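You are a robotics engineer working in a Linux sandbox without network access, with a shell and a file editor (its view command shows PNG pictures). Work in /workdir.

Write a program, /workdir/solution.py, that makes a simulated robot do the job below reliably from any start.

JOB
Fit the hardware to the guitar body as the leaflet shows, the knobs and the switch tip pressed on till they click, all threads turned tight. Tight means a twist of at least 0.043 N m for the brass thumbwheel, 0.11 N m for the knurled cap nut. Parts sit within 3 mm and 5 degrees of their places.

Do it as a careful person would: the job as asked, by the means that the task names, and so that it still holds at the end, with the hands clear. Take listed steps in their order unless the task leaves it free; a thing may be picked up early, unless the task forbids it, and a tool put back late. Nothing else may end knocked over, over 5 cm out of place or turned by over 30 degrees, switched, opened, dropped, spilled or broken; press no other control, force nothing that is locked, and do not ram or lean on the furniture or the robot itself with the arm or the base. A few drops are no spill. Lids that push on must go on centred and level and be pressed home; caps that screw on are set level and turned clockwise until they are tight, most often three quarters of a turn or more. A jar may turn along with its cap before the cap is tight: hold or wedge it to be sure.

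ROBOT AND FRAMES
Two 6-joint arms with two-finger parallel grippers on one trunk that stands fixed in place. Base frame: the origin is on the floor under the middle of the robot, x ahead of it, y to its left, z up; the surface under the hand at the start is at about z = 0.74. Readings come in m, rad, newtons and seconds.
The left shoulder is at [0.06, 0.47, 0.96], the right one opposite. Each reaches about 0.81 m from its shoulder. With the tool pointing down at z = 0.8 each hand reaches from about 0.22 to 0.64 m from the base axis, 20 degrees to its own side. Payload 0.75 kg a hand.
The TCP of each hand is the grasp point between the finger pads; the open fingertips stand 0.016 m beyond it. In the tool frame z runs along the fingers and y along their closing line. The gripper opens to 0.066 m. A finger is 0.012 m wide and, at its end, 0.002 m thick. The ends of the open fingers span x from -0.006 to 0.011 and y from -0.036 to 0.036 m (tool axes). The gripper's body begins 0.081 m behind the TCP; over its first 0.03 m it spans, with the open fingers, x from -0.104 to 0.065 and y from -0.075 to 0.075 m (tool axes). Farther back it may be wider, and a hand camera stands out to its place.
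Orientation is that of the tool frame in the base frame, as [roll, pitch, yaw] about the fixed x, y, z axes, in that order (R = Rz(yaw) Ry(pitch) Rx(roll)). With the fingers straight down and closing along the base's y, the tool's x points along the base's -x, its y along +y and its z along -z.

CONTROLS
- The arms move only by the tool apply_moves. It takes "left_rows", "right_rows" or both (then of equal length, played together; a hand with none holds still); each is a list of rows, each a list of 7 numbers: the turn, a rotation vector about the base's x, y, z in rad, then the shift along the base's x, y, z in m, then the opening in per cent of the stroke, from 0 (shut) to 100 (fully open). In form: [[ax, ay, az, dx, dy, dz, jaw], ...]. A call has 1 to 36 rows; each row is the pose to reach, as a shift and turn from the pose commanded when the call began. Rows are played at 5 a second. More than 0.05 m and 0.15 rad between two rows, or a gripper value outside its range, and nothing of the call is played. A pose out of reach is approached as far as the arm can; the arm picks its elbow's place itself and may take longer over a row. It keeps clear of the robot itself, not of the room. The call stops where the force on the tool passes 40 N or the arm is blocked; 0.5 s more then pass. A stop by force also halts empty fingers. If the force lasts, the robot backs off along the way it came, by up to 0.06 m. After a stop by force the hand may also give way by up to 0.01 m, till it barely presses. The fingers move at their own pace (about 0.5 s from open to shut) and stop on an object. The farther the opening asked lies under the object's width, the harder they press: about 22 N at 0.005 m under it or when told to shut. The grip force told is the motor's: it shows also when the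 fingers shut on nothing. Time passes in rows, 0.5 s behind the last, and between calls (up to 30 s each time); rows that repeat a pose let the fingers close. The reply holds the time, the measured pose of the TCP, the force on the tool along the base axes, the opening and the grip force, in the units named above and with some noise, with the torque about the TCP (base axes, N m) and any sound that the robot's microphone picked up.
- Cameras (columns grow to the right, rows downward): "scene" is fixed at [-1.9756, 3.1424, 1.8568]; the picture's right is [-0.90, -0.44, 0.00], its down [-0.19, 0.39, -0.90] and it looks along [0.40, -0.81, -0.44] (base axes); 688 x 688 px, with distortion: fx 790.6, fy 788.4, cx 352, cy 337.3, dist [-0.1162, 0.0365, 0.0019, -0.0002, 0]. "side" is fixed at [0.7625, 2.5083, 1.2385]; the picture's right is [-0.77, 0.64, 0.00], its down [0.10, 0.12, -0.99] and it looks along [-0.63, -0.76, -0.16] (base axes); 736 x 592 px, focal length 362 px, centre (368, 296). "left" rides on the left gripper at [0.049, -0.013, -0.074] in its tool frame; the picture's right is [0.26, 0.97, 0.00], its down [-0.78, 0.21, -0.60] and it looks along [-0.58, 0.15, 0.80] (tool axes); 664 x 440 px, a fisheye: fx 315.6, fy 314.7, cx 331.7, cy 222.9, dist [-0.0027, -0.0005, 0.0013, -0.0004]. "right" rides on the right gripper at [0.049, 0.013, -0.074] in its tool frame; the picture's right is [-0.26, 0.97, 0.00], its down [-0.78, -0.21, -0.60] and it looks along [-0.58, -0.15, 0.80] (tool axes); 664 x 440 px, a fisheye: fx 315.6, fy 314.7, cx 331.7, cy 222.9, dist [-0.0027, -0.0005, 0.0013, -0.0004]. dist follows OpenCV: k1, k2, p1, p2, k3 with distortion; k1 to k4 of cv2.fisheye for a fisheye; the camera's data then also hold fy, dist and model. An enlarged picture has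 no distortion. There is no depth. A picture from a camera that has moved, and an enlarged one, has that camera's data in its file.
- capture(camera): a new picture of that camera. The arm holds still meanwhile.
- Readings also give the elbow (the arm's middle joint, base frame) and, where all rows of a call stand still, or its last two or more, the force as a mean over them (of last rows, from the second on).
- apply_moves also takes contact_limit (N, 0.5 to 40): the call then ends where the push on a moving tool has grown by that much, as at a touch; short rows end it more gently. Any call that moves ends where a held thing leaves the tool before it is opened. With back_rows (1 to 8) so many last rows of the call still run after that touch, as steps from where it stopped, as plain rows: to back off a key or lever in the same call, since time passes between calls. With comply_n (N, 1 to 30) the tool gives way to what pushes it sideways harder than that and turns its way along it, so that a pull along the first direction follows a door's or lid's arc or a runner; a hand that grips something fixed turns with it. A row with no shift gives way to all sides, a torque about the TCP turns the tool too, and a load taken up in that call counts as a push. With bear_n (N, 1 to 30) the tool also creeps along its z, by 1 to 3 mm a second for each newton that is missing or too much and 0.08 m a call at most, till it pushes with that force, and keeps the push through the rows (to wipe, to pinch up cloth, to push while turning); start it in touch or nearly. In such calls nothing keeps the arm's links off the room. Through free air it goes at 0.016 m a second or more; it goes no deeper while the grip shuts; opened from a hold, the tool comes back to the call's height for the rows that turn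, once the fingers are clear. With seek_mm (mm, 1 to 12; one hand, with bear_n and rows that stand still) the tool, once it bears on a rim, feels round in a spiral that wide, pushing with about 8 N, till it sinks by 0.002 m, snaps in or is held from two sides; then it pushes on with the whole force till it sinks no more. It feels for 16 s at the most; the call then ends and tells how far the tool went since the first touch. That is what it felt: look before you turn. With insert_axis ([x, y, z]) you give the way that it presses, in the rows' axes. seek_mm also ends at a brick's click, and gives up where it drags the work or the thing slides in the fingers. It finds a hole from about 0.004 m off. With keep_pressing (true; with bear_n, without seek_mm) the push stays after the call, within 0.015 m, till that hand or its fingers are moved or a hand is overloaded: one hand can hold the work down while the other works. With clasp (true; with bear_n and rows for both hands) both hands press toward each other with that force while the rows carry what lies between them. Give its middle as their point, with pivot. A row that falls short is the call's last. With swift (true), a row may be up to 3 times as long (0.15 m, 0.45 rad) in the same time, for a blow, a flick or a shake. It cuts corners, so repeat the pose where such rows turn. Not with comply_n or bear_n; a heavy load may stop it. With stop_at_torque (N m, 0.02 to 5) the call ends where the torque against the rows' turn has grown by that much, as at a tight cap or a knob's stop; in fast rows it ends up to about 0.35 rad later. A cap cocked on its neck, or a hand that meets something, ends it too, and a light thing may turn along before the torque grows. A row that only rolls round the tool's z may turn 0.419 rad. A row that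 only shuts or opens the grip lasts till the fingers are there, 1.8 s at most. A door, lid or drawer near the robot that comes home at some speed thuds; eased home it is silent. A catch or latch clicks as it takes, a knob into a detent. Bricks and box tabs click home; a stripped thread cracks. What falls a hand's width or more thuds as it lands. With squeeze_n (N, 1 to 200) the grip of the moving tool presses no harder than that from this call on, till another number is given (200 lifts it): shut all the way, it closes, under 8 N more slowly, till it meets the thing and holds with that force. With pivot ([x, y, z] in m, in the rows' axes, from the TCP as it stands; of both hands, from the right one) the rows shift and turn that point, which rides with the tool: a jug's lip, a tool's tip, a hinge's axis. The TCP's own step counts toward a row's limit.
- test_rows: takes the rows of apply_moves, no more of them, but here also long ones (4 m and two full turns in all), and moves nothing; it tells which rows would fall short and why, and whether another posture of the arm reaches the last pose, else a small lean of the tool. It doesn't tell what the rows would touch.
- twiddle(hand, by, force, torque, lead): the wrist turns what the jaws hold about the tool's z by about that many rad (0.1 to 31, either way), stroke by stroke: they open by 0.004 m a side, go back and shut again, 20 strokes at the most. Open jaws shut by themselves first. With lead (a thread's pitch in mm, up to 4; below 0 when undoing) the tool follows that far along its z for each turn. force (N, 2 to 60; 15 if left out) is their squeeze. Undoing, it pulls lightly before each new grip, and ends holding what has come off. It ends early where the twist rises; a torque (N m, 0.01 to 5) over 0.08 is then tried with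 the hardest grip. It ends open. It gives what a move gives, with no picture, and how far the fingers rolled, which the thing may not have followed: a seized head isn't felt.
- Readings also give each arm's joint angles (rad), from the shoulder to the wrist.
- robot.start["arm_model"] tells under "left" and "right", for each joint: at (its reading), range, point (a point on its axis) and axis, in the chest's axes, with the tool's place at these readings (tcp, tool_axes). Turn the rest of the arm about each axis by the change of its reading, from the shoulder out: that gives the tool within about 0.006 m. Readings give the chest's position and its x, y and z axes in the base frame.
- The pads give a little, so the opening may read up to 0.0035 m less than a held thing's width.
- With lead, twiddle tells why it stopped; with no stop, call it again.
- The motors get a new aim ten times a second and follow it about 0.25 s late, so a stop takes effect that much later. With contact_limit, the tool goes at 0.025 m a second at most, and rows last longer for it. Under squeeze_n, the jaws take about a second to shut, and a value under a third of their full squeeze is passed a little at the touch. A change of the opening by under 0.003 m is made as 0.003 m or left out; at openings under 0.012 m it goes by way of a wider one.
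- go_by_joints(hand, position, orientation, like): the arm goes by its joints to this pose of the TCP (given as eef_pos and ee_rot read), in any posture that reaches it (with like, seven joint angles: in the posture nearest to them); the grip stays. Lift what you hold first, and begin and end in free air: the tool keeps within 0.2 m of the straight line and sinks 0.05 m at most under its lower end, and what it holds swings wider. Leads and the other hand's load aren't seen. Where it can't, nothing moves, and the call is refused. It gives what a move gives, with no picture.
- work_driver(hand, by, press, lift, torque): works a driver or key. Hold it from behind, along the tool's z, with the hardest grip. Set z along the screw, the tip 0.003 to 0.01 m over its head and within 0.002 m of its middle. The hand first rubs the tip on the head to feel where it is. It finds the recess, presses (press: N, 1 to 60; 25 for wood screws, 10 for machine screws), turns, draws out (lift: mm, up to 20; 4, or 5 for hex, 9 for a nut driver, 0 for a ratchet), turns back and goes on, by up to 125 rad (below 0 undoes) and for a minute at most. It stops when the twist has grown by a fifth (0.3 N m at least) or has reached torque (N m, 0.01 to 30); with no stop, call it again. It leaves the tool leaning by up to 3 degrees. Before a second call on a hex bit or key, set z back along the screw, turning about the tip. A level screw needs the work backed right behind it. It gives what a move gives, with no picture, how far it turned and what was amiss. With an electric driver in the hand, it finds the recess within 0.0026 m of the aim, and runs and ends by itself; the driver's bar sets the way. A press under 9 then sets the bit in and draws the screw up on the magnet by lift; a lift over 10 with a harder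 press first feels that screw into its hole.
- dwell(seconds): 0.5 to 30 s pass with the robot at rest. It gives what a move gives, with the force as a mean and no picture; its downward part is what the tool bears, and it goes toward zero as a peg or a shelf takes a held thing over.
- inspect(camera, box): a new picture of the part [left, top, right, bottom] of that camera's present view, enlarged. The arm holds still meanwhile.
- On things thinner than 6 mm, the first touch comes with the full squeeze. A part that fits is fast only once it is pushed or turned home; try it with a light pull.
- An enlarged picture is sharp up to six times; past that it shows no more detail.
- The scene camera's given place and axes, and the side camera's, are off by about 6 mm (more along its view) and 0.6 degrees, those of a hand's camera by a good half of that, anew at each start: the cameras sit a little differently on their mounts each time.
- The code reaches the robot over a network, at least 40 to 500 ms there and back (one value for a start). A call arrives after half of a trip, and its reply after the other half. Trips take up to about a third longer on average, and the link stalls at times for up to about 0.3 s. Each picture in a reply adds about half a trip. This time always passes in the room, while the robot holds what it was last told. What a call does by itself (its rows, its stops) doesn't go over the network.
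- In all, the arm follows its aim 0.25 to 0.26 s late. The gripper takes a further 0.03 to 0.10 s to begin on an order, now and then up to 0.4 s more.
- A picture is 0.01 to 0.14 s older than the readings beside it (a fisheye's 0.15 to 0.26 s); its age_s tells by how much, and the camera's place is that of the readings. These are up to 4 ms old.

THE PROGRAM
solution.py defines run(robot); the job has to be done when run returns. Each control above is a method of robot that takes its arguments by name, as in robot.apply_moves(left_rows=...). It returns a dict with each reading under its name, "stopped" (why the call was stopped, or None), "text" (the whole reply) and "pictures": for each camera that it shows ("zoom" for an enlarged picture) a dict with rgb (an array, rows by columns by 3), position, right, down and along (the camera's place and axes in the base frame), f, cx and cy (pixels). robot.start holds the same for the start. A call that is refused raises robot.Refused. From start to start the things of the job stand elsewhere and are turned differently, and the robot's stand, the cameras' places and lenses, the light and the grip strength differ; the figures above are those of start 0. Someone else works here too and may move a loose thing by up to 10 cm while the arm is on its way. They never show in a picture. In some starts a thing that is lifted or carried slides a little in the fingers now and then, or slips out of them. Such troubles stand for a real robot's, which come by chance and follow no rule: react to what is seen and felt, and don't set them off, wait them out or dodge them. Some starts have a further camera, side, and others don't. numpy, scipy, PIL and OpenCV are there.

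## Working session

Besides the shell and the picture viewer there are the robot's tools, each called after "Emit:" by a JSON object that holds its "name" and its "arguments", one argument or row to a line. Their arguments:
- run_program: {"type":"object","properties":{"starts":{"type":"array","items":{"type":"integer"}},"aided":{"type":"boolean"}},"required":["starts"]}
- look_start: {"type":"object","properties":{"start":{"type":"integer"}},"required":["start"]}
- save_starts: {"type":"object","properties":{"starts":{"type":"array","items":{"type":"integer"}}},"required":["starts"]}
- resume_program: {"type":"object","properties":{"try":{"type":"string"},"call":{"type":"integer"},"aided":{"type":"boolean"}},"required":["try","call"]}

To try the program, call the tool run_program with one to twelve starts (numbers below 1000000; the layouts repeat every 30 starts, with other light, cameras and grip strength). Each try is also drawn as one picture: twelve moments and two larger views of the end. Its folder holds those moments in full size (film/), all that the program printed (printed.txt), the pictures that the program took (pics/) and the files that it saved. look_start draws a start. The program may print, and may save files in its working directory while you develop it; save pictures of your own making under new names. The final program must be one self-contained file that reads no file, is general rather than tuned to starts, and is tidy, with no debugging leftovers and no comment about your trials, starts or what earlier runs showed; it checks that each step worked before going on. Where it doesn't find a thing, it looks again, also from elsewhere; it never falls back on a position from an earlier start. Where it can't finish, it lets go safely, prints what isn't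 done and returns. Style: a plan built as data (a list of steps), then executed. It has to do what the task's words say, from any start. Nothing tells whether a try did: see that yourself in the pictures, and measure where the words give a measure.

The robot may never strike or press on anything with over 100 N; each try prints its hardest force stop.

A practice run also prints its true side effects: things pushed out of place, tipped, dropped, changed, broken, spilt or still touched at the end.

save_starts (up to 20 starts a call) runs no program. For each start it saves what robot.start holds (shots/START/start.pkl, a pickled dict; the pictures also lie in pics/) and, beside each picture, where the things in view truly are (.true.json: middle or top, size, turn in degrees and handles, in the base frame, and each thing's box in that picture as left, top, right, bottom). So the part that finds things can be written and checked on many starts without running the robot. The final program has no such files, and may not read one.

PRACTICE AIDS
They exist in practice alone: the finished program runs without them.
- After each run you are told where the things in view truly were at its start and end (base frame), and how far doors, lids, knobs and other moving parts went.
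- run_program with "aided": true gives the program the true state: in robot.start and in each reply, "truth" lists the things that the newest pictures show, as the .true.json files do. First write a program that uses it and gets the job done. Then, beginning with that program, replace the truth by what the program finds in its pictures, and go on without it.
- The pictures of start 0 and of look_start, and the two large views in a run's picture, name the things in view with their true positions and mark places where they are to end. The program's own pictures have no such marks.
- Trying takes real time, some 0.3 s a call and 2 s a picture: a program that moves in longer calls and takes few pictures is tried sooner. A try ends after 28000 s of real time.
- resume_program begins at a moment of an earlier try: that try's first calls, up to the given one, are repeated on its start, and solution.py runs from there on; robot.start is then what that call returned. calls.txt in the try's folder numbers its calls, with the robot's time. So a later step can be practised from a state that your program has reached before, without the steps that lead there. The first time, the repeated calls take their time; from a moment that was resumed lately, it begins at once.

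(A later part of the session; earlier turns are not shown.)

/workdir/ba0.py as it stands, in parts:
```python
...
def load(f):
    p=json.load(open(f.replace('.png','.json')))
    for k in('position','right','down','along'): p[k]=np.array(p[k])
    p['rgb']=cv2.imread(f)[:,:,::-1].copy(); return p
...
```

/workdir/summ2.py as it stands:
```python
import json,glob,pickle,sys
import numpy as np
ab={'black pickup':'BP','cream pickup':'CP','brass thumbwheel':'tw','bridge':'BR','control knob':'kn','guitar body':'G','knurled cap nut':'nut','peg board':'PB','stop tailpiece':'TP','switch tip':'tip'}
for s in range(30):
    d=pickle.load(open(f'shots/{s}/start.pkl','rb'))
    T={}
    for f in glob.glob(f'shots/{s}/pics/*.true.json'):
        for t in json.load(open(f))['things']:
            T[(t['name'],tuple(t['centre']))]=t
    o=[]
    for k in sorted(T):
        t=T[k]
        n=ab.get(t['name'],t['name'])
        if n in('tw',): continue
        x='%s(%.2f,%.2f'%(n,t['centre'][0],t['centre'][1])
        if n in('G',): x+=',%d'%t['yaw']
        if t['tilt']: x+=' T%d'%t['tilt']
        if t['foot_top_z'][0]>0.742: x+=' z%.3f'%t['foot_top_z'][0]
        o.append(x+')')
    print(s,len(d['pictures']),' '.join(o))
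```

```bash
cd /workdir; cat ba1.py; cat fing2.py; cat dev/e1.py; python3 summ2.py
```

```text
exec(open('/workdir/dev/base.py').read());exec(open('/workdir/dev/vis.py').read())
from scipy.optimize import least_squares
from scipy.sparse import lil_matrix
import sys
_,M=pickle.load(open('fing.pkl','rb')); M[:,:3]-=[.0015,0,.001]
t,R=mount0('right'); MT=(t+M[0,:3],rv(M[0,3:])@R)
G=dict(cl=43.0,cw=17.3,yn=82.9,cd=14,px=37,py=-47.2,pfr=4.2,pfh=1,pr=2.1,ph=18.1,sx=41,sy=-92.7,sfr=6.5,sfh=4,sr=2.9,sh=23.1,wx=-87.8,wy=8.9,wr=11,wh=1,
 k1x=-107.6,k1y=-51,k2x=-95.7,k2y=-114.5,kt=2,kh=12.5,hr=6.3,hh=2,ha=0,pt=1.2,st=1.9,wt=1.1,wth=23.5)
names=list(G)
METAL=[0,.2,.8];DARK=[-.7,-.3,0];GOLD=[0,1,-.6]
def model(v,eye,sel=None):
    g=dict(zip(names,v));L=[];
    def add(x,w,tag): L.append(list(x)+[np.tile(w,(len(x[0]),1)),np.full(len(x[0]),tag)])
    for y in(0,g['yn']):
        a,b=g['cl'],g['cw']
        add(seg([-a,y-b,0],[a,y-b,0],[0,-1,0],12),DARK,0);add(seg([-a,y+b,0],[a,y+b,0],[0,1,0],12),DARK,0)
        add(seg([-a,y-b,0],[-a,y+b,0],[-1,0,0],8),DARK,0);add(seg([a,y-b,0],[a,y+b,0],[1,0,0],8),DARK,0)
        add(seg([a,y-b,-g['cd']],[a,y+b,-g['cd']],[1,0,0],4,.35,.65),DARK,1)
    an=np.arange(12)*np.pi/6
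    for s in(-1,1):
        for k in'ps':
            c=[s*g[k+'x'],g[k+'y']]
            add(ring(c+[g[k+'fh']],g[k+'fr'],an),METAL,2)
            add(sides(c,g[k+'r'],g[k+'h']*.55,g[k+'h']*.85,eye,3),METAL,3)
            az=np.arctan2(c[1]-eye[1],c[0]-eye[0])
            add(ring(c+[g[k+'h']],g[k+'t'],az+np.array([-.5,0,.5])),METAL,4)
    add(ring([g['wx'],g['wy'],g['wh']],g['wr'],np.arange(20)*np.pi/10),METAL,2)
    az=np.arctan2(g['wy']-eye[1],g['wx']-eye[0])
    add(ring([g['wx'],g['wy'],g['wth']],g['wt'],az+np.array([-.8,-.4,0,.4,.8])),METAL,5)
    for k in('k1','k2'):
        c=[g[k+'x'],g[k+'y']]
        add(ring(c+[g['kh']],g['kt'],an),GOLD,6)
        V=ring(c+[g['hh']],g['hr'],np.arange(7)*np.pi/3+g['ha']*100)[0]
        for i in range(6): add(seg(V[i],V[i+1],unit((V[i]+V[i+1])/2-(c+[g['hh']])),2,.3,.7),METAL,2)
    return cat(L)
def visible(v,eye,P,tag):
    g=dict(zip(names,v));ok=np.ones(len(P),bool)
    for c,r,h in[([s*g[k+'x'],g[k+'y']],g[k+'r'],g[k+'h']) for s in(1,-1) for k in'ps']+[([g['wx'],g['wy']],.007,.006),([g['wx'],g['wy']],.005,.014),([g['wx'],g['wy']],.002,.024),([g['k1x'],g['k1y']],.003,.0125),([g['k2x'],g['k2y']],.003,.0125)]:
        ok&=~(behind_cyl(P,eye,c,r+.0008,0,h+.0005)&(tag<3))
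    return ok
V=[]
import glob
x0,keys=pickle.load(open('ba0.pkl','rb'))
for f in sorted(glob.glob('runs/006_start0/pics/*zoom.png')): V.append((loadpic(f),f))
for i,(tg,l,r) in enumerate(pickle.load(open('runs/009_start0/log.pkl','rb'))):
    if 'zoom' in r['pictures']: V.append((Picture(r['pictures']['zoom']),f'{tg}{i}'))
for i,d in enumerate(pickle.load(open('runs/008_start0/log.pkl','rb'))[:-4]):
    if 'z' in d: V.append((Picture(d['z']['pictures']['zoom']),f'e{i}'))
O=np.array([0.5693,-0.078,0.785])
D=np.tile([0,0,.002,.017,.022,-.011],(len(V),1))
def cam(k,d): return V[k][0].p+d[:3]-O,rv(d[3:])@V[k][0].R
v=np.array(list(G.values()))/1000
def samples(k,d,v):
    pic=V[k][0];e,R=cam(k,d);P,T,Oo,W,tag=model(v,e);C=(P-e)@R
    ok=visible(v,e,P,tag)&~behind_fingers(C,MT,.066)&(C[:,2]>.02)
    uv,n=normals(pic,C,T@R,Oo@R);ok&=(uv>5).all(1)&(uv<658).all(1)
    return uv,n,W,ok,tag
# coarse shift
for k,(pic,_) in enumerate(V):
    uv,n,W,ok,tag=samples(k,D[k],v);ok&=tag<3
    sg=pic.f/250;B=cv2.GaussianBlur(pic.img,(0,0),sg);gx=cv2.Sobel(B,5,1,0)/8*sg;gy=cv2.Sobel(B,5,0,1)/8*sg
    st=np.arange(-16,17)*pic.f/315;S=np.array(np.meshgrid(st,st)).reshape(2,-1).T
    U=(uv[ok][None]+S[:,None]).astype(np.float32)
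    r=-((cv2.remap(gx,U[...,0],U[...,1],1)*n[ok][:,0,None]+cv2.remap(gy,U[...,0],U[...,1],1)*n[ok][:,1,None])*W[ok]).sum(2)
    s=S[np.clip(r,-3,12).sum(1).argmax()];m=uv[ok].mean(0)
    w=np.cross(pic.rays(m+s)[0],pic.rays(m)[0]);R=cam(k,D[k])[1]
    D[k,3:]=logR(rv(R@w)@rv(D[k,3:]))
nv=len(v)
for it,reach in enumerate([3,2.5,2,2,1.5,1,1,.7,.7]):
    C=[]
    for k,(pic,_) in enumerate(V):
        uv,n,W,ok,tag=samples(k,D[k],v)
        off,st=search(pic,uv,n,W,max(2,reach*pic.f/315),sig=max(1,pic.f/1200),span=1)
        ok&=st>5;C.append(((uv+off[:,None]*n)[ok],n[ok],ok))
    vp=v.copy();Dp=D.copy()
    def rk(k,v,d):
        e,R=cam(k,d);u,n,ok=C[k]
        return ((V[k][0].px((model(v,e)[0][ok]-e)@R)-u)*n).sum(1)/max(1,V[k][0].f/1000)
    for j in range(3):
        N=nv+6*len(V);H=np.zeros((N,N));b=np.zeros(N);al=[]
        for k in range(len(V)):
            r=rk(k,v,D[k]);al.append(r);x=np.r_[v,D[k]];J=np.zeros((len(r),nv+6))
            for i in range(0 if it>1 else nv,nv+6):
                y=x.copy();y[i]+=1e-6;J[:,i]=(rk(k,y[:nv],y[nv:])-r)/1e-6
            w=1/(1+(r/max(.4,reach*.6))**2)/.3**2;ix=np.r_[np.arange(nv),nv+6*k+np.arange(6)]
            H[np.ix_(ix,ix)]+=J.T@(J*w[:,None]);b[ix]+=J.T@(w*r)
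        pw=np.r_[np.full(nv,1/.002**2),np.tile([1/.003**2]*3+[1/.015**2]*3,len(V))];pw[4]=1e14
        b+=pw*np.r_[v-vp,(D-np.median(D,0)).ravel()]
        dx=-np.linalg.solve(H+np.diag(pw),b);v=v+dx[:nv];D=D+dx[nv:].reshape(-1,6)
    print(reach,np.median(np.abs(np.concatenate(al))).round(3))
print({n:round(float(a)*1000,2) for n,a in zip(names,v)})
for k in range(len(V)): print(V[k][1][-12:],(D[k,:3]*1000).round(1),np.degrees(D[k,3:]).round(2),len(al[k]),np.median(np.abs(al[k])).round(2))
ims=[]
for k in (2,3,6,9,11,14,15,16,18):
    uv,n,W,ok,tag=samples(k,D[k],v);ims.append(draw(V[k][0],[(uv[ok],(0,255,0)),(uv[~ok],(255,0,0))],None))
cv2.imwrite('/tmp/a.png',np.vstack([np.hstack(ims[i:i+3]) for i in(0,3,6)]))
pickle.dump((dict(zip(names,v)),[(V[k][1],)+cam(k,D[k]) for k in range(len(V))]),open('ba1.pkl','wb'))
exec(open('/workdir/dev/base.py').read());exec(open('/workdir/dev/vis.py').read())
from scipy.optimize import least_squares
src=open('fing.py').read()
exec(src[src.index('def mount'):src.index('V=[]')]); exec(src[src.index('def model'):src.index('g=np.array')]); exec(src[src.index('def tocam'):src.index('import sys')])
g,_=pickle.load(open('fing.pkl','rb'))
out=[]
for st in range(30):
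  for h in('left','right'):
    pic=loadpic(f'shots/{st}/pics/000_{h}.png')
    P,T,O=model(g,h,0)
    gx=cv2.Sobel(cv2.GaussianBlur(pic.img[...,1],(0,0),2),cv2.CV_32F,1,0)/8;gy=cv2.Sobel(cv2.GaussianBlur(pic.img[...,1],(0,0),2),cv2.CV_32F,0,1)/8
    best=(-1,)
    gr=np.arange(-.010,.0101,.001)
    ms=np.array(np.meshgrid(gr,gr,gr)).reshape(3,-1).T
    t,R=mount(h)
    uv,n=normals(pic,(P-t)@R,T@R,O@R)
    U=pic.px(((P[None]-t-ms[:,None])@R).reshape(-1,3)).reshape(len(ms),-1,2).astype(np.float32)
    s=cv2.remap(gx,U[...,0],U[...,1],1)*n[:,0]+cv2.remap(gy,U[...,0],U[...,1],1)*n[:,1]
    m=np.r_[ms[np.minimum(np.abs(s),5).sum(1).argmax()],0,0,0]
    for reach in(4,2,2):
        uv,n=normals(pic,tocam(h,m,P),tocam(h,m,T,1),tocam(h,m,O,1))
        off,s=search(pic,uv,n,np.tile([-.3,-1,0],(len(uv),1)),reach,span=1)
        u=uv+off[:,None]*n;ok=s>3
        q=least_squares(lambda m:np.r_[((pic.px(tocam(h,m,P))-u)*n).sum(1)[ok],m/([.003]*3+[.006]*3)*.3],m,x_scale=.003,loss='cauchy',f_scale=.4);m=q.x
    out.append(m); print(st,h,(m*1000).round(1),ok.sum(),np.median(np.abs(q.fun)).round(2))
out=np.array(out)*1000
for a in(out[0::2],out[1::2],out): print(a.mean(0).round(2),a.std(0).round(2))
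def run(robot):
    b=Bot(robot); L=[]
    h='right'
    G=np.array([0.5693,-0.078,0.785])
    F=dict(post=(-.037,-.047,.01),stud=(-.041,-.0927,.012),sw=(-.0878,.0089,.012),k1=(-.1076,-.051,.007),k2=(-.0957,-.1145,.007))
    b.go('left',[0.33,0.35,1.0],DOWN)
    def shot(tag,c=None,half=None,box=None):
        if box is None:
            r=robot.capture(camera=h); L.append((tag+'_full',b.last,r))
            return r['pictures'][h]
        r=robot.inspect(camera=h,box=[int(v) for v in box]); L.append((tag,b.last,r))
    def at(pic,n,half=45):
        u=proj(pic,G+F[n])[0]+[4,-4]; u=np.clip(u,[half,half],[664-half,440-half]); shot(n,box=[u[0]-half,u[1]-half,u[0]+half,u[1]+half])
    for p,th,psi,names in [([0.47,-0.13,0.86],0.75,-0.5,['k1']),([0.49,-0.075,0.86],0.75,-0.7,['sw']),([0.48,-0.19,0.86],0.75,-0.4,['k2']),([0.53,-0.15,0.865],0.75,-0.5,['post','stud'])]:
        b.go(h,np.array(p)+[0,0,.03],leanR(h,p,th,psi))
        b.go(h,p,leanR(h,p,th,psi))
        pic=shot('a'); shot('w',box=[150,0,490,340])
        for n in names: at(pic,n,55)
    # overview pictures
    for p,th,psi in [([0.50,-0.15,0.97],0.0,-0.6),([0.52,-0.05,0.97],0.5,-0.6),([0.5,0.0,0.97],0.55,-0.2),([0.52,-0.2,0.97],0.0,0.6),([0.60,-0.2,0.95],0.1,0.9),([0.42,-0.05,0.95],0.0,-0.7)]:
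        b.go(h,p,leanR(h,p,th,psi))
        pic=shot('o'); shot('w',box=[130,0,530,400])
    for i in range(8):
        r=robot.dwell(seconds=0.5); print(r['right_eef_pos'],r['right_ee_rot'],r['clock'])
    for i in range(8):
        r=robot.apply_moves(right_rows=[[0,0,0,0,0,0,100]]); print(r['right_eef_pos'],r['right_ee_rot'],r['clock'])
    save('log.pkl',L)
0 4 BP(0.52,0.32) BR(0.34,0.09) kn(0.27,-0.36) kn(0.34,-0.05) CP(0.63,0.22) G(0.57,-0.06,-90) nut(0.41,-0.46) nut(0.50,-0.31) PB(0.51,-0.40) TP(0.64,0.35) tip(0.38,-0.33)
1 4 BP(0.50,0.47) BR(0.30,0.32) kn(0.34,-0.28) kn(0.41,-0.29) CP(0.29,0.20) nut(0.37,-0.19) nut(0.47,-0.45) TP(0.60,0.33) tip(0.52,-0.39)
2 4 BP(0.41,0.41) BR(0.61,0.38) kn(0.46,-0.51) kn(0.62,-0.25) CP(0.56,0.29) G(0.57,-0.01,-90) nut(0.44,-0.41 T88) nut(0.68,-0.33) PB(0.50,-0.33) TP(0.70,0.43) tip(0.63,-0.43)
3 4 BP(0.48,0.38) BR(0.71,0.30) kn(0.34,-0.27) kn(0.75,-0.28) CP(0.32,0.32) G(0.57,-0.01,-90) nut(0.38,-0.40) nut(0.57,-0.45) PB(0.49,-0.33) TP(0.60,0.29) tip(0.57,-0.32)
4 4 BP(0.36,0.24) BR(0.56,0.29) kn(0.39,-0.43) kn(0.55,-0.47) CP(0.64,0.29) G(0.57,-0.01,-90) nut(0.54,-0.40 z0.750) nut(0.70,-0.30) PB(0.49,-0.34) TP(0.45,0.44) tip(0.60,-0.40)
5 4 BP(0.33,0.08) BR(0.45,0.38) kn(0.30,-0.38) kn(0.63,-0.46) CP(0.54,0.28) G(0.57,-0.06,-90) nut(0.36,-0.10) nut(0.68,-0.39) PB(0.52,-0.45) TP(0.70,0.25) tip(0.39,-0.30)
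6 4 BP(0.65,0.30) BR(0.60,0.40) kn(0.38,-0.30) kn(0.64,-0.35) CP(0.48,0.28) G(0.57,-0.01,-90) nut(0.60,-0.30) nut(0.63,-0.41) PB(0.49,-0.33) TP(0.40,0.41) tip(0.69,-0.26)
7 4 BP(0.55,0.21) BR(0.41,0.34) kn(0.38,-0.32) kn(0.41,-0.26) CP(0.42,0.20) nut(0.50,-0.29) nut(0.62,-0.33) TP(0.63,0.24) tip(0.54,-0.44 T90)
8 4 BP(0.48,0.46) BR(0.31,0.16) kn(0.39,-0.22) kn(0.70,-0.32) CP(0.54,0.26) G(0.57,-0.01,-90) nut(0.43,-0.34 T88) nut(0.46,-0.46) PB(0.50,-0.34) TP(0.73,0.36)
9 4 BP(0.55,0.41) BR(0.46,0.27) kn(0.59,-0.27) kn(0.64,-0.41) CP(0.56,0.28) G(0.57,-0.01,-90) nut(0.58,-0.33) nut(0.64,-0.46) PB(0.47,-0.34) TP(0.68,0.41) tip(0.38,-0.25)
10 4 BP(0.48,0.25) BR(0.52,0.38) kn(0.30,-0.42) kn(0.69,-0.39) CP(0.35,0.12) G(0.57,-0.01,-90) nut(0.54,-0.42 T86) nut(0.65,-0.34) PB(0.54,-0.33) TP(0.61,0.32) tip(0.62,-0.39 T89)
11 4 BP(0.50,0.28) BR(0.53,0.42) kn(0.40,-0.26) kn(0.51,-0.45) CP(0.32,0.24) G(0.57,-0.01,-90) nut(0.37,-0.09) nut(0.60,-0.43) PB(0.54,-0.32) TP(0.44,0.43) tip(0.73,-0.27)
12 4 BP(0.52,0.46) BR(0.53,0.35) kn(0.30,-0.34) kn(0.77,-0.38) CP(0.39,0.30) G(0.57,-0.01,-90) nut(0.39,-0.23) nut(0.40,-0.40) PB(0.53,-0.33) TP(0.62,0.23)
13 4 BP(0.44,0.32) BR(0.70,0.28) kn(0.67,-0.34) kn(0.67,-0.41) CP(0.55,0.27) G(0.57,-0.01,-90) nut(0.36,-0.19) nut(0.40,-0.33) PB(0.53,-0.34) TP(0.57,0.42) tip(0.42,-0.27)
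14 4 BP(0.55,0.28) BR(0.42,0.27) kn(0.39,-0.12) kn(0.40,-0.37) CP(0.57,0.41) G(0.57,-0.01,-90) nut(0.38,-0.05) nut(0.40,-0.42) PB(0.51,-0.35) TP(0.63,0.26) tip(0.51,-0.26)
15 4 BP(0.64,0.34) BR(0.72,0.25) kn(0.41,-0.26) kn(0.64,-0.45) CP(0.35,0.41) G(0.57,-0.01,-90) nut(0.37,-0.38) nut(0.67,-0.32) PB(0.53,-0.32) TP(0.44,0.35) tip(0.36,-0.27)
16 4 BP(0.35,-0.03) BR(0.47,0.44) kn(0.45,-0.47) kn(0.62,-0.25) CP(0.40,0.31) G(0.57,-0.01,-90) nut(0.63,-0.40) nut(0.65,-0.24) PB(0.49,-0.34) TP(0.71,0.31)
17 4 BP(0.37,0.27) BR(0.68,0.27) kn(0.58,-0.27) kn(0.66,-0.42) CP(0.33,0.14) G(0.57,-0.01,-90) nut(0.42,-0.35 z0.750) nut(0.61,-0.43) PB(0.41,-0.34) TP(0.53,0.27) tip(0.66,-0.25)
18 4 BP(0.52,0.37) BR(0.45,0.28) kn(0.65,-0.43) kn(0.75,-0.41) CP(0.46,0.20) G(0.57,-0.06,-90) nut(0.36,-0.36) nut(0.61,-0.38) PB(0.52,-0.42) TP(0.68,0.21) tip(0.67,-0.30)
19 4 BP(0.46,0.28) BR(0.30,0.24) kn(0.39,-0.21) kn(0.63,-0.34) CP(0.64,0.39) G(0.57,-0.01,-90) nut(0.47,-0.44) nut(0.58,-0.46) PB(0.51,-0.32) TP(0.50,0.41) tip(0.52,-0.48)
20 4 BP(0.68,0.22) BR(0.71,0.31) kn(0.28,-0.20) kn(0.77,-0.38) CP(0.59,0.43) drilled block(0.28,0.67) nut(0.44,-0.37) nut(0.49,-0.33) pickup cover(0.45,0.65) pole piece(0.28,0.62 z0.745) pole piece(0.28,0.65 z0.745) pole piece(0.28,0.71 z0.745) TP(0.49,0.24) tip(0.57,-0.31) wound coil(0.36,0.66)
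21 4 BP(0.39,0.19) BR(0.61,0.28) kn(0.36,-0.18) kn(0.64,-0.30) CP(0.58,0.18) G(0.62,-0.06,-90) nut(0.48,-0.50 T86) nut(0.54,-0.37 T28 z0.748) PB(0.52,-0.41) TP(0.59,0.36) tip(0.61,-0.36)
22 4 BP(0.55,0.42) BR(0.55,0.22) kn(0.58,-0.37) kn(0.74,-0.30) CP(0.42,0.34) G(0.57,-0.01,-90) nut(0.39,-0.18) nut(0.67,-0.30) PB(0.43,-0.33) TP(0.66,0.34) tip(0.47,-0.45)
23 4 BP(0.47,0.28) BR(0.64,0.44) kn(0.62,-0.35) kn(0.64,-0.30) CP(0.35,0.25) G(0.57,-0.01,-90) nut(0.48,-0.25) PB(0.48,-0.34) TP(0.58,0.26) tip(0.64,-0.23)
24 4 BP(0.60,0.48) BR(0.69,0.26) kn(0.54,-0.28) kn(0.66,-0.34) CP(0.51,0.32) G(0.57,-0.01,-90) nut(0.38,-0.10) nut(0.56,-0.44) PB(0.40,-0.36) TP(0.36,0.34) tip(0.44,-0.33 T89 z0.747)
25 4 BP(0.29,0.35) BR(0.46,0.28) kn(0.62,-0.31) kn(0.68,-0.47) CP(0.57,0.26) G(0.57,-0.01,-90) nut(0.39,-0.14) nut(0.66,-0.42) PB(0.50,-0.32) TP(0.32,0.13) tip(0.42,-0.37)
26 4 BP(0.32,0.29) BR(0.73,0.31) kn(0.48,-0.53) kn(0.72,-0.46) CP(0.41,0.29) G(0.57,-0.01,-90) nut(0.37,-0.37) nut(0.66,-0.38) PB(0.49,-0.34) TP(0.59,0.34) tip(0.64,-0.36)
27 4 BP(0.52,0.43) BR(0.60,0.44) kn(0.36,-0.26) kn(0.53,-0.42) CP(0.63,0.31) G(0.57,-0.01,-90) nut(0.36,-0.40) nut(0.36,-0.08) PB(0.43,-0.37) TP(0.35,0.13) tip(0.57,-0.40)
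28 4 BP(0.33,0.07) BR(0.66,0.34) kn(0.37,-0.35) kn(0.66,-0.34) CP(0.41,0.45) G(0.57,-0.01,-90) nut(0.39,-0.35) nut(0.58,-0.41) PB(0.47,-0.32) TP(0.51,0.24)
29 4 BP(0.61,0.28) BR(0.66,0.36) kn(0.32,-0.25) kn(0.51,-0.25) CP(0.50,0.28) G(0.57,-0.01,-90) nut(0.37,-0.20) nut(0.41,-0.43) PB(0.51,-0.36) TP(0.77,0.35) tip(0.60,-0.41)
```

View /workdir/start0/pics/000_right.png

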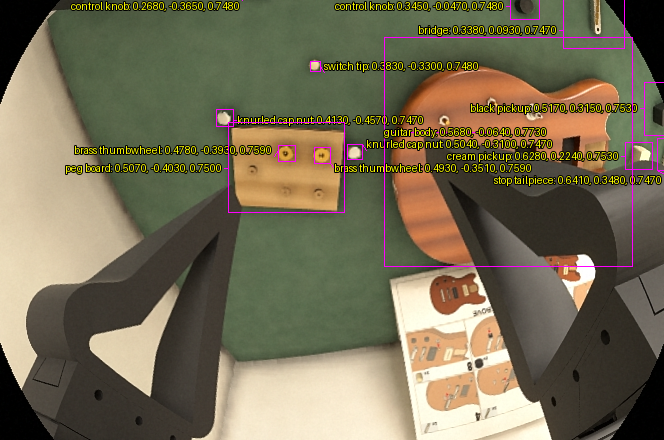

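```bash
cd /workdir; ls runs runs/009_start0 runs/009_start0/pics runs/007_start0/pics runs/007_start2/pics; cat mont.py; cat summ.py; cat shots/0/pics/000_right.true.json | head -60
```

```text
runs:
003_start1
004_start0
005_start0
006_start0
007_start0
007_start10
007_start2
007_start9
008_start0
008_start2
008_start5
008_start7
009_start0

runs/007_start0/pics:
000_left.json
000_left.png
000_right.json
000_right.png
000_scene.json
000_scene.png
000_side.json
000_side.png
003_left.json
003_left.png
004_zoom.json
004_zoom.png
009_left.json
009_left.png
010_zoom.json
010_zoom.png
015_left.json
015_left.png
017_zoom.json
017_zoom.png
022_left.json
022_left.png
023_zoom.json
023_zoom.png
028_left.json
028_left.png
029_zoom.json
029_zoom.png

runs/007_start2/pics:
000_left.json
000_left.png
000_right.json
000_right.png
000_scene.json
000_scene.png
000_side.json
000_side.png
003_right.json
003_right.png
004_zoom.json
004_zoom.png
009_right.json
009_right.png
010_zoom.json
010_zoom.png
015_right.json
015_right.png
016_zoom.json
016_zoom.png
021_right.json
021_right.png
022_zoom.json
022_zoom.png
026_right.json
026_right.png
027_zoom.json
027_zoom.png

runs/009_start0:
calls.txt
film
film.png
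log.pkl
pics
printed.txt
solution.py

runs/009_start0/pics:
000_left.json
000_left.png
000_right.json
000_right.png
000_scene.json
000_scene.png
000_side.json
000_side.png
005_right.json
005_right.png
006_zoom.json
006_zoom.png
007_zoom.json
007_zoom.png
011_right.json
011_right.png
012_zoom.json
012_zoom.png
013_zoom.json
013_zoom.png
016_right.json
016_right.png
017_zoom.json
017_zoom.png
018_zoom.json
018_zoom.png
022_right.json
022_right.png
023_zoom.json
023_zoom.png
024_zoom.json
024_zoom.png
025_zoom.json
025_zoom.png
028_right.json
028_right.png
029_zoom.json
029_zoom.png
031_right.json
031_right.png
032_zoom.json
032_zoom.png
035_right.json
035_right.png
036_zoom.json
036_zoom.png
038_right.json
038_right.png
039_zoom.json
039_zoom.png
042_right.json
042_right.png
043_zoom.json
043_zoom.png
045_right.json
045_right.png
046_zoom.json
046_zoom.png
import sys
from PIL import Image, ImageDraw
def mont(fs,out='/tmp/a.png',cols=3,rot=True,sc=1.0):
    ims=[Image.open(f).convert('RGB') for f in fs]
    if rot: ims=[m.rotate(180) for m in ims]
    if sc!=1: ims=[m.resize((int(m.width*sc),int(m.height*sc)),Image.LANCZOS) for m in ims]
    w=max(m.width for m in ims); rows=[ims[i:i+cols] for i in range(0,len(ims),cols)]
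    W=Image.new('RGB',(w*cols,sum(max(m.height for m in r) for r in rows)))
    y=0;k=0
    for r in rows:
        for i,m in enumerate(r):
            ImageDraw.Draw(m).text((4,4),'/'.join(fs[k].split('/')[-3:]),fill='yellow'); k+=1
            W.paste(m,(w*i,y))
        y+=max(m.height for m in r)
    W.save(out)
if __name__=='__main__':
    mont(sys.argv[3:],cols=int(sys.argv[1]),sc=float(sys.argv[2]))
import json,glob,pickle,sys
for s in range(30):
    try: d=pickle.load(open(f'shots/{s}/start.pkl','rb'))
    except Exception as e: continue
    T={}
    for f in glob.glob(f'shots/{s}/pics/*.true.json'):
        for t in json.load(open(f))['things']:
            T[(t['name'],tuple(t['centre']))]=t
    print('==',s,d['left_eef_pos'],d['right_eef_pos'],d['chest position'],list(d['pictures']))
    for k in sorted(T):
        t=T[k]; print('   ',t['name'],t['centre'],t['size'],t['yaw'],t['tilt'],{a:b for a,b in t.items() if a not in('name','centre','size','yaw','tilt','box','foot_top_z')} or '')
{"time_s": 0.0, "things": [{"name": "cream pickup", "centre": [0.628, 0.224, 0.753], "size": [0.035, 0.086, 0.026], "yaw": -101.0, "tilt": 0, "foot_top_z": [0.74, 0.766], "box": [625, 142, 652, 169]}, {"name": "black pickup", "centre": [0.517, 0.315, 0.753], "size": [0.035, 0.086, 0.026], "yaw": -168.0, "tilt": 0, "foot_top_z": [0.74, 0.766], "box": [644, 82, 682, 135]}, {"name": "bridge", "centre": [0.338, 0.093, 0.747], "size": [0.014, 0.088, 0.014], "yaw": -95.0, "tilt": 0, "foot_top_z": [0.74, 0.753], "box": [563, -37, 624, 48]}, {"name": "stop tailpiece", "centre": [0.641, 0.348, 0.747], "size": [0.018, 0.102, 0.015], "yaw": -99.0, "tilt": 0, "foot_top_z": [0.74, 0.755], "box": [657, 138, 675, 170]}, {"name": "brass thumbwheel", "centre": [0.493, -0.351, 0.759], "size": [0.019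, 0.019, 0.007], "yaw": 71.0, "tilt": 0, "foot_top_z": [0.756, 0.763], "box": [314, 147, 330, 163]}, {"name": "brass thumbwheel", "centre": [0.478, -0.393, 0.759], "size": [0.019, 0.019, 0.007], "yaw": 71.0, "tilt": 0, "foot_top_z": [0.756, 0.763], "box": [278, 145, 295, 161]}, {"name": "knurled cap nut", "centre": [0.504, -0.31, 0.747], "size": [0.018, 0.018, 0.014], "yaw": 20.0, "tilt": 0, "foot_top_z": [0.74, 0.753], "box": [347, 144, 362, 159]}, {"name": "knurled cap nut", "centre": [0.413, -0.457, 0.747], "size": [0.018, 0.018, 0.014], "yaw": 167.0, "tilt": 0, "foot_top_z": [0.74, 0.753], "box": [216, 109, 233, 126]}, {"name": "control knob", "centre": [0.345, -0.047, 0.748], "size": [0.023, 0.023, 0.017], "yaw": -85.0, "tilt": 0, "foot_top_z": [0.74, 0.757], "box": [510, -8, 539, 19]}, {"name": "control knob", "centre": [0.268, -0.365, 0.748], "size": [0.023, 0.023, 0.017], "yaw": 123.0, "tilt": 0, "foot_top_z": [0.74, 0.757], "box": [246, -26, 271, -3]}, {"name": "switch tip", "centre": [0.383, -0.33, 0.748], "size": [0.011, 0.011, 0.017], "yaw": -128.0, "tilt": 0, "foot_top_z": [0.74, 0.757], "box": [310, 61, 320, 71]}, {"name": "peg board", "centre": [0.507, -0.403, 0.75], "size": [0.144, 0.116, 0.02], "yaw": -109.0, "tilt": 0, "foot_top_z": [0.74, 0.76], "box": [228, 122, 344, 212]}, {"name": "guitar body", "centre": [0.568, -0.064, 0.773], "size": [0.408, 0.296, 0.066], "yaw": -90.0, "tilt": 0, "foot_top_z": [0.74, 0.806], "box": [384, 37, 632, 266]}]}
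```

View /workdir/start0/pics/000_left.png

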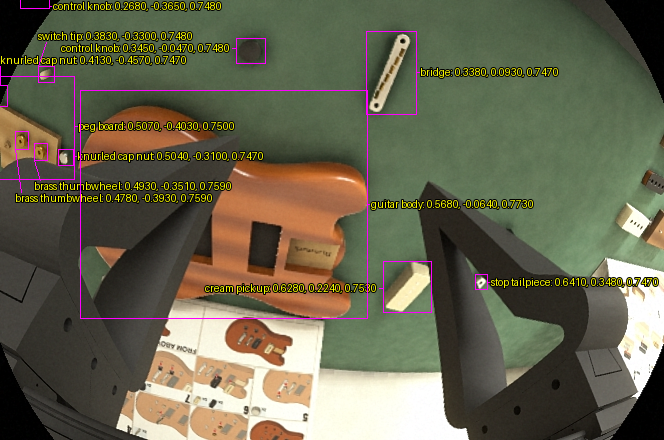

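```bash
cd /workdir; python3 mont.py 5 0.5 runs/007_start0/pics/*zoom.png runs/007_start2/pics/*zoom.png runs/007_start9/pics/*zoom.png runs/007_start10/pics/*zoom.png; cp /tmp/a.png /tmp/b.png; python3 mont.py 3 0.8 runs/009_start0/pics/0{29,32,36,39,43,46}_zoom.png
```

```text
(no output)
```

View /tmp/b.png

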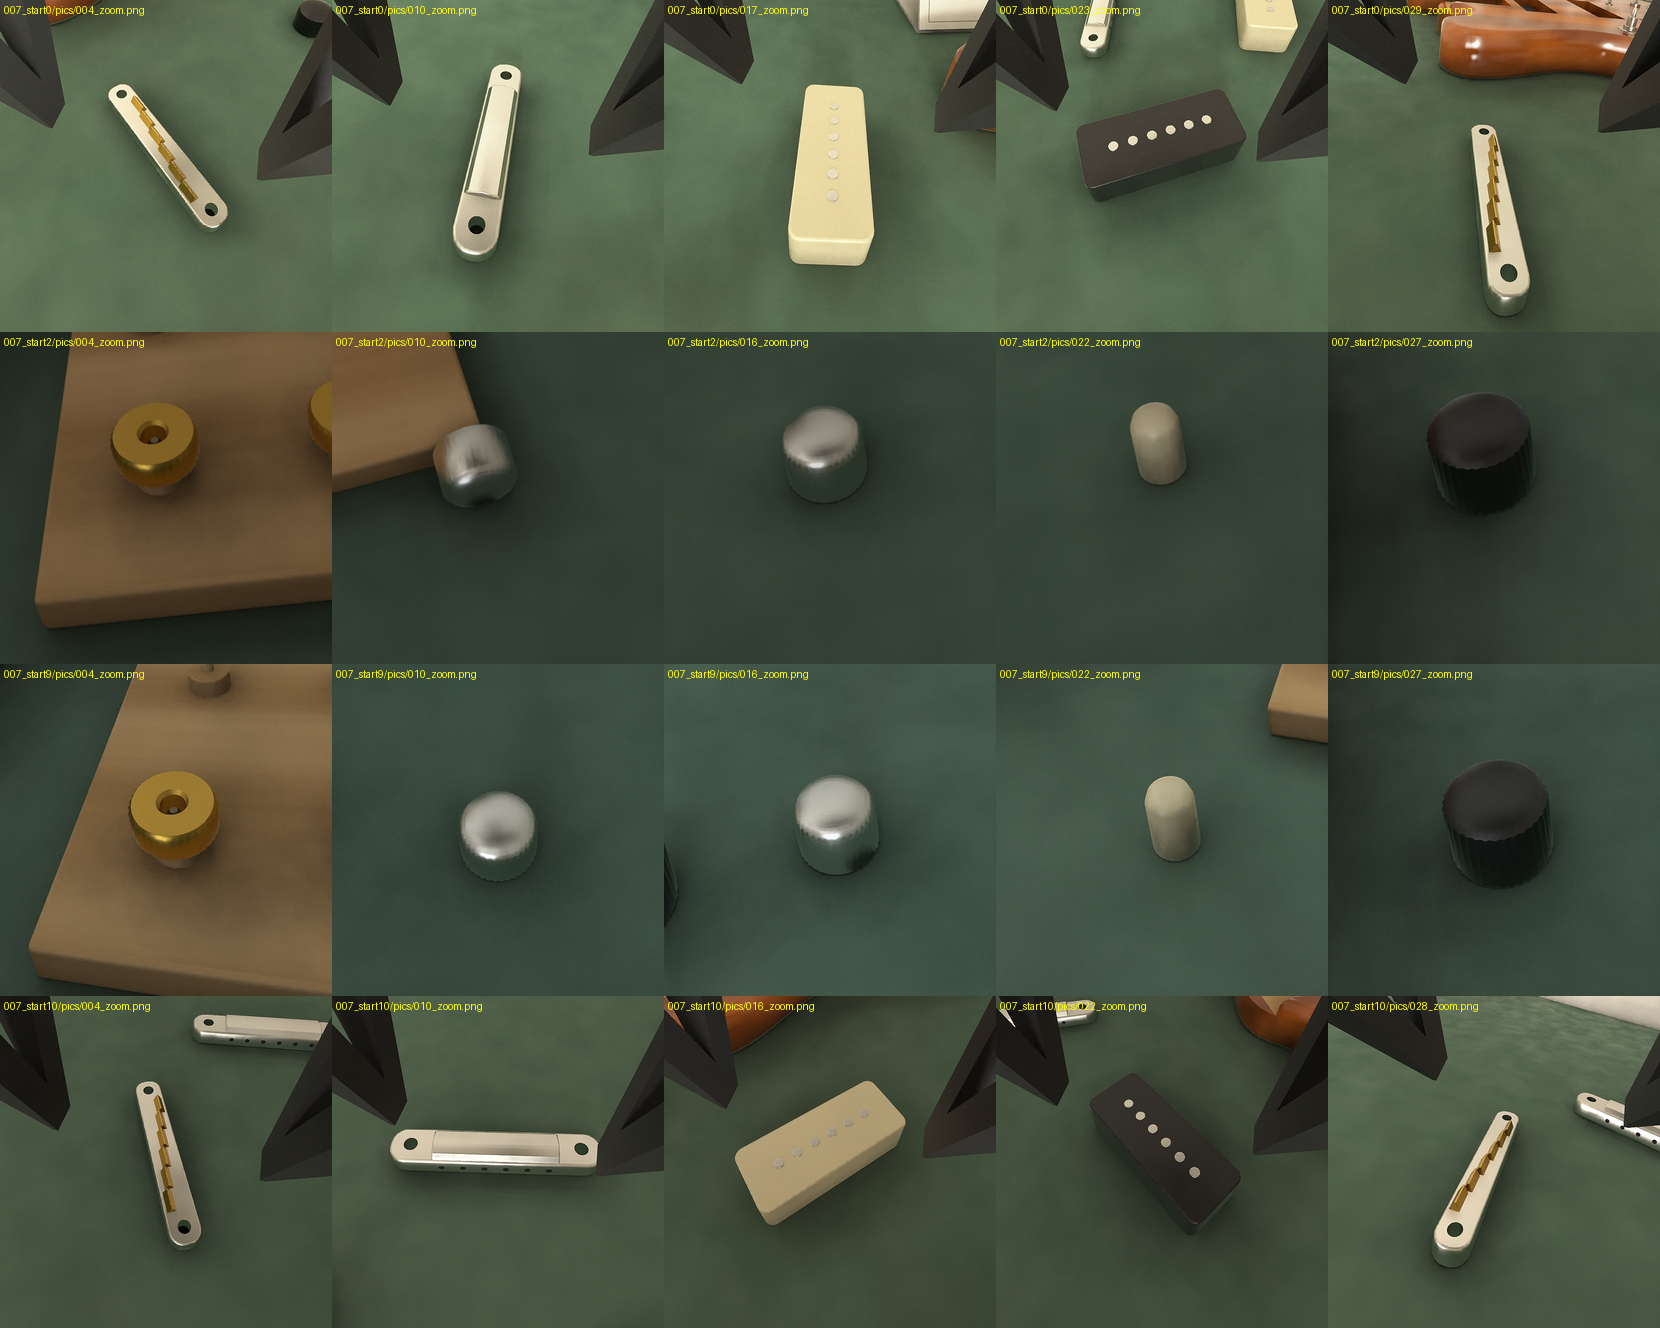

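View /tmp/a.png

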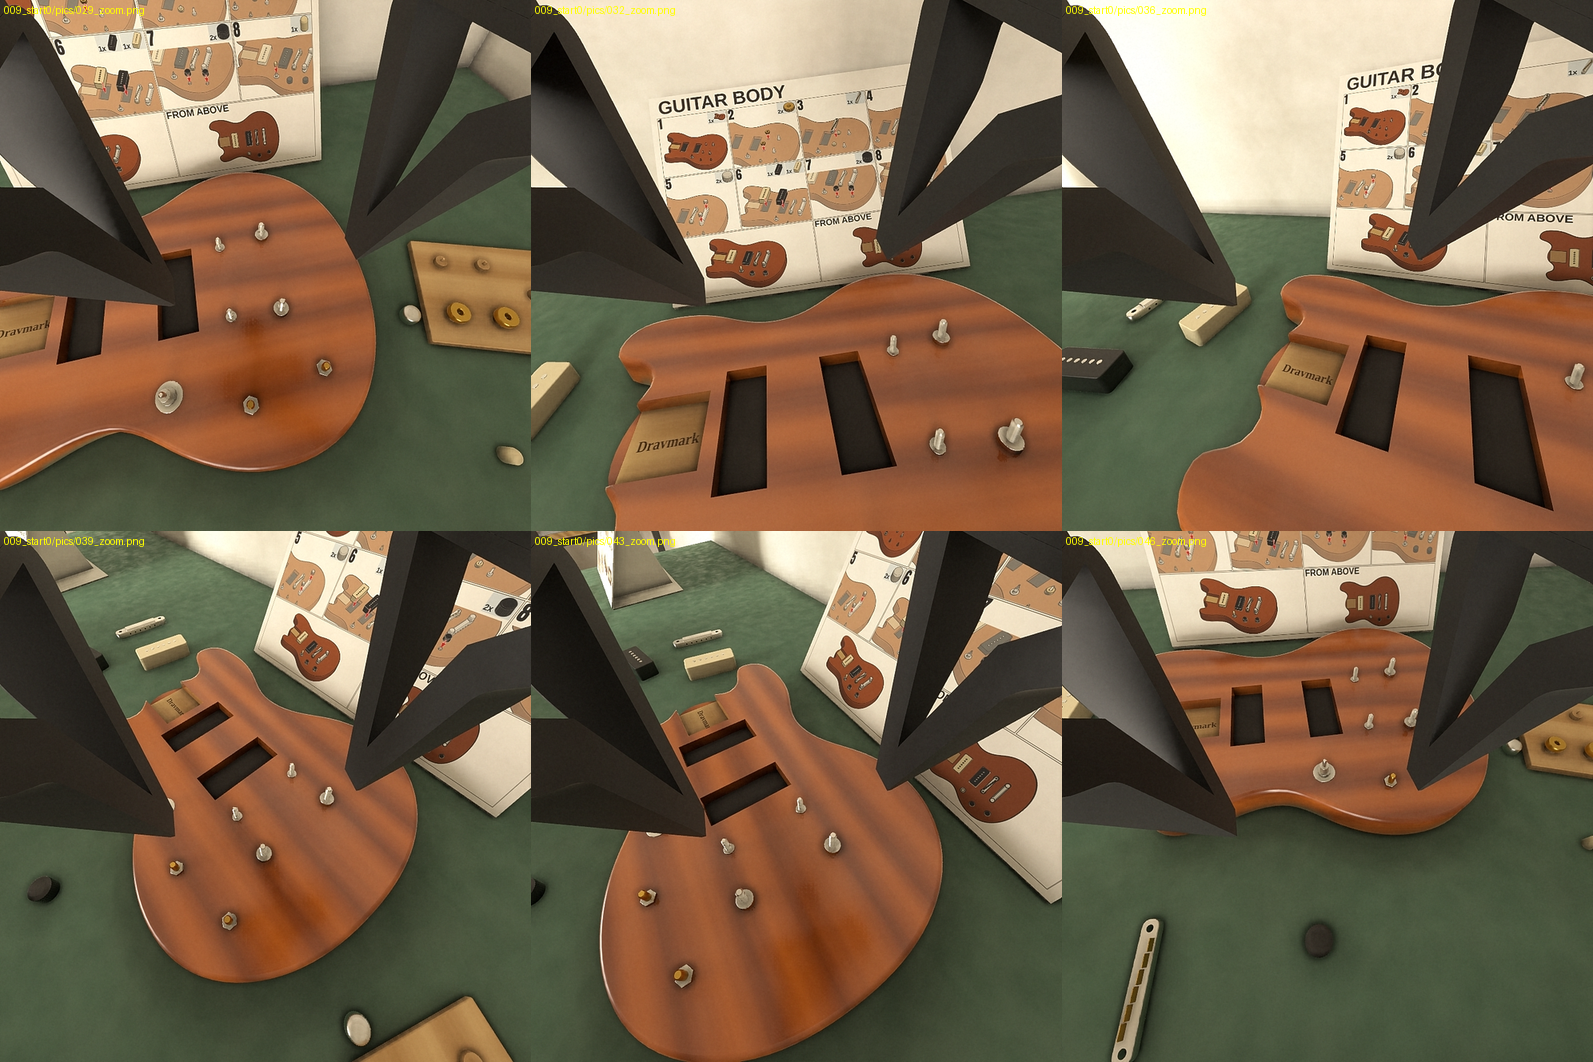

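```bash
cd /workdir; python3 - <<'E'
import pickle,numpy as np
L=pickle.load(open('runs/008_start0/log.pkl','rb'))
print(len(L),L[0].keys())
d=L[3]
for k,v in d.items():
    if isinstance(v,dict):
        print(k,{a:(b if a!='pictures' else list(b)) for a,b in v.items() if a!='truth'})
    else: print(k,v)
s=pickle.load(open('shots/0/start.pkl','rb'))
print(s['arm_model']['right'])
print(s['text'][:1500])
E
cat runs/008_start0/solution.py | sed -n '/def run/,$p'; cat fing.py | head -50
```

```text
25 dict_keys(['q', 'r', 'z'])
q [0.7056098  0.77547625 1.01641829 0.00829628 1.3057928  0.59149489]
r {'stopped': None, 'text': "clock: 9.3\nleft_eef_pos: [0.3292, 0.3486, 1.0078]\nleft_ee_rot: [-3.126, -0.005, -3.14]\nleft_ft_force: [2.8, -2.3, 0.7]\nleft_torque: [0.06, 0.03, 0.03]\nleft_gripper_width: 0.066\nleft_finger_force: 0.1\nleft_joint angles: [0.414, -0.194, 0.0, 1.96, 0.017, 1.374, 0.41]\nleft_elbow: [0.0611, 0.47, 1.2661]\nright_eef_pos: [0.4751, -0.1109, 0.8467]\nright_ee_rot: [3.133, 0.0, -3.028]\nright_ft_force: [5.2, 4.6, -0.9]\nright_torque: [0.01, 0.04, -0.05]\nright_gripper_width: 0.066\nright_finger_force: 0.1\nright_joint angles: [0.71, 0.81, 0.0, 1.023, 0.007, 1.306, 0.595]\nright_elbow: [0.256, -0.302, 1.1239]\nright joints allow a turn about the tool's z of: [2.443, -3.665]\nchest position: [0.0, -0.0001, 0.9598]\nchest axes: [[1.0, 0.0, 0.0], [0.0, 1.0, 0.0], [0.0, 0.0, 1.0]]", 'clock': 9.3, 'left_eef_pos': [0.3292, 0.3486, 1.0078], 'left_ee_rot': [-3.126, -0.005, -3.14], 'left_ft_force': [2.8, -2.3, 0.7], 'left_torque': [0.06, 0.03, 0.03], 'left_gripper_width': 0.066, 'left_finger_force': 0.1, 'left_joint angles': [0.414, -0.194, 0.0, 1.96, 0.017, 1.374, 0.41], 'left_elbow': [0.0611, 0.47, 1.2661], 'right_eef_pos': [0.4751, -0.1109, 0.8467], 'right_ee_rot':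 [3.133, 0.0, -3.028], 'right_ft_force': [5.2, 4.6, -0.9], 'right_torque': [0.01, 0.04, -0.05], 'right_gripper_width': 0.066, 'right_finger_force': 0.1, 'right_joint angles': [0.71, 0.81, 0.0, 1.023, 0.007, 1.306, 0.595], 'right_elbow': [0.256, -0.302, 1.1239], "right joints allow a turn about the tool's z of": [2.443, -3.665], 'chest position': [0.0, -0.0001, 0.9598], 'chest axes': [[1.0, 0.0, 0.0], [0.0, 1.0, 0.0], [0.0, 0.0, 1.0]], 'pictures': []}
z {'stopped': None, 'text': '1.40 times; it has an f, cx and cy of its own', '1.40 times; it has an f, cx and cy of its own': '', 'pictures': ['zoom']}
{'at': [0.41783, 0.06301, 0.0, 1.52385, 0.00052, 1.57499, 0.41556], 'range': [[-3.05433, 3.05433], [-1.81514, 1.22173], [0.0, 0.0], [0.03491, 3.10669], [-3.05433, 3.05433], [-1.8326, 2.19911], [-3.05433, 3.05433]], 'point': [[0.06, -0.47, -0.048], [0.06, -0.47, 0.0], [0.06, -0.47, 0.0], [0.1316, -0.4382, 0.2957], [0.3143, -0.3571, 0.2924], [0.4057, -0.3165, 0.2908], [0.4038, -0.3173, 0.1861]], 'axis': [[0.0, 0.0, 1.0], [-0.4058, 0.9139, 0.0], [0.0, 0.0, 0.0], [-0.4058, 0.9139, 0.0], [0.9138, 0.4058, -0.0161], [-0.4058, 0.9139, 0.0004], [-0.0187, -0.0078, -0.9998]], 'slides': [False, False, False, False, False, False, False], 'tcp': [0.4021, -0.318, 0.0911], 'tool_axes': [[-0.9998, -0.0015, 0.018], [-0.0017, 1.0, -0.0078], [-0.0179, -0.0078, -0.9998]]}
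clock: 0.0
left_eef_pos: [0.3511, 0.0306, 0.9909]
left_ee_rot: [3.122, -0.014, 3.135]
left_ft_force: [0.0, 0.6, 0.9]
left_torque: [0.01, 0.0, 0.02]
left_gripper_width: 0.066
left_finger_force: 0.1
left_joint angles: [0.986, 0.674, 0.0, 0.787, 0.0, 1.705, 0.977]
left_elbow: [0.189, 0.2751, 1.157]
right_eef_pos: [0.402, -0.318, 1.051]
right_ee_rot: [-3.135, -0.017, -3.14]
right_ft_force: [-0.7, -0.6, 0.6]
right_torque: [0.02, 0.02, 0.03]
right_gripper_width: 0.066
right_finger_force: 0.0
right_joint angles: [0.417, 0.063, 0.0, 1.524, 0.0, 1.574, 0.415]
right_elbow: [0.1321, -0.4379, 1.2559]
chest position: [0.0, -0.0001, 0.9598]
chest axes: [[1.0, 0.0, 0.0], [0.0, 1.0, 0.0], [0.0, 0.0, 1.0]]
def run(robot):
    b=Bot(robot); L=[]
    h='right'
    K=Kin(robot.start['arm_model'][h],np.array(robot.start['chest position']))
    b.go('left',[0.33,0.35,1.0],DOWN)
    p=np.array([0.50,-0.13,0.87]);R=leanR(h,p,0.1,-0.5)
    r=robot.go_by_joints(hand=h,position=p.tolist(),orientation=R2rpy(R).tolist())
    print(r['text'])
    b.last=r; b.cmd[h]=(p,R)
    q0,e=K.ik(p,R,K.at); print(q0,e)
    def rec(q,pic=False):
        a,A=b.pose(h); qm,_=K.ik(a,A,q)
        qr=np.array(b.last[h+'_joint angles'])[[0,1,3,4,5,6]]
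        print('cmd',np.round(1000*(q-q0)).astype(int),'lag',np.round(1000*(qm-q),1),'ikdiff',np.round(1000*(qr-qm),1),b.last[h+'_ft_force'],b.last[h+'_torque'])
        d=dict(q=q,r=b.last)
        if pic: d['z']=robot.inspect(camera=h,box=[160,0,500,340])
        L.append(d)
    def gq(q,jaw=None,hold=1,pic=False):
        a,A=K.fk(q); b.go(h,a,A,jaw=jaw,hold=hold); rec(q,pic)
    rec(q0,True)
    s=np.array([1,1,-1,1,1,1.])
    A=np.array([.05,.05,.08,.1,.1,.1])
    gq(q0+s*A,pic=True)
    for f in [0.8,0.6,0.4,0.2,0.0]: gq(q0+s*A*f,pic=f in(0.6,0.0))
    gq(q0,hold=5)
    gq(q0-s*A*0.5,pic=True)
    for f in [-0.4,-0.3,-0.2,-0.1,0,0.1,0.2]: gq(q0+s*A*f,pic=f in(0.0,))
    s=np.array([1,-1,-1,-1,1,-1.])
    gq(q0+s*A,pic=True); gq(q0,pic=True); gq(q0-s*A*0.3); gq(q0,pic=True)
    for j in (100,60,30,10,0):
        gq(q0,jaw=j,hold=4); print(j,b.last[h+'_gripper_width'],b.last[h+'_finger_force'])
        L[-1]['c']=robot.capture(camera=h)
        if j in(30,0,100): L[-1]['z']=robot.inspect(camera=h,box=[200,40,480,320])
    save('log.pkl',L)
exec(open('/workdir/dev/base.py').read());exec(open('/workdir/dev/vis.py').read())
from scipy.optimize import least_squares
from scipy.sparse import lil_matrix
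def mount(h):
    s=1 if h=='right' else -1
    R=np.array([[-0.2563*s,0.9666,0],[-0.776,-0.2045*s,-0.5967],[-0.5763,-0.1535*s,0.8025]]).T
    return np.array([0.0485,0.013*s,-0.0748]),Rot.from_matrix(R).as_matrix()
V=[] # pic, hand, width, group
G=0
for st in (0,2,5,7):
    L=pickle.load(open(f'runs/008_start{st}/log.pkl','rb'))
    for d,w in zip(L[-5:],(0,1,2,3,4)):
        if w==4: continue
        V.append((Picture(d['c']['pictures']['right']),'right',w,G))
        if 'z' in d: V.append((Picture(d['z']['pictures']['zoom']),'right',w,G))
    G+=1
del L
def model(g,h,w):
    x1,z1,x2,z2,xa,ya,c0,xc,yc,xd,yd=g[:11]; hw=g[11+w]
    s0=1 if h=='right' else -1
    out=[]
    for s in(s0,-s0):
        f=lambda x,y,z:[x,s*(y+hw),z]
        if s!=s0 or w<2:
            out.append(seg(f(x1,0,z1),f(xa,ya,-0.02),[-1,0,0],10,0.05,0.95))
            out.append(seg(f(x1,0,z1),f(x2,0,z2),[0,0,1],6,0.2,0.8))
        elif w==2: out.append(seg(f(x2,0,z2),f(xd,yd,-0.02),[0,-s,0],8,0.05,0.7))
        out.append(seg(f(x2,c0,z2),f(xc,yc,-0.02),[1,s,0],10,0.05,0.8))
    return cat(out)
g=np.array([-0.001,.016,.0095,.016,-.008,0,0.0005,.026,.016,.026,0,.033,.02,.01,.003])
M=np.zeros((G,6)); M[:,:3]=[-0.003,0.003,0]
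def tocam(h,m,P,d=False):
    t,R=mount(h); R=rv(m[3:])@R
    return P@R if d else (P-t-m[:3])@R
import sys
def show():
    ims=[]
    for pic,h,w,k in V[:12]:
        P,T,O=model(g,h,w); ims.append(cv2.resize(draw(pic,[(pic.px(tocam(h,M[k],P)),(0,255,0))],None),(500,500*pic.h//pic.w)))
    ims=[cv2.copyMakeBorder(i,0,500-len(i),0,0,0) for i in ims]
    cv2.imwrite('/tmp/a.png',np.vstack([np.hstack(ims[i:i+4]) for i in(0,4,8)]))
for it,reach in enumerate([25,20,15,10,6,4,3,2,2]):
    C=[]
    for pic,h,w,k in V:
        P,T,O=model(g,h,w);uv,n=normals(pic,tocam(h,M[k],P),tocam(h,M[k],T,1),tocam(h,M[k],O,1))
        off,st=search(pic,uv,n,np.tile([-1.,-.5,0],(len(uv),1)),reach*pic.f/315,span=1)
        C.append((uv+off[:,None]*n,n,st>8))
    def res(x):
        g=x[:15];M=x[15:].reshape(-1,6);r=[(g[11]-0.033)*1e5]
        for (pic,h,w,k),(u,n,ok) in zip(V,C):
```

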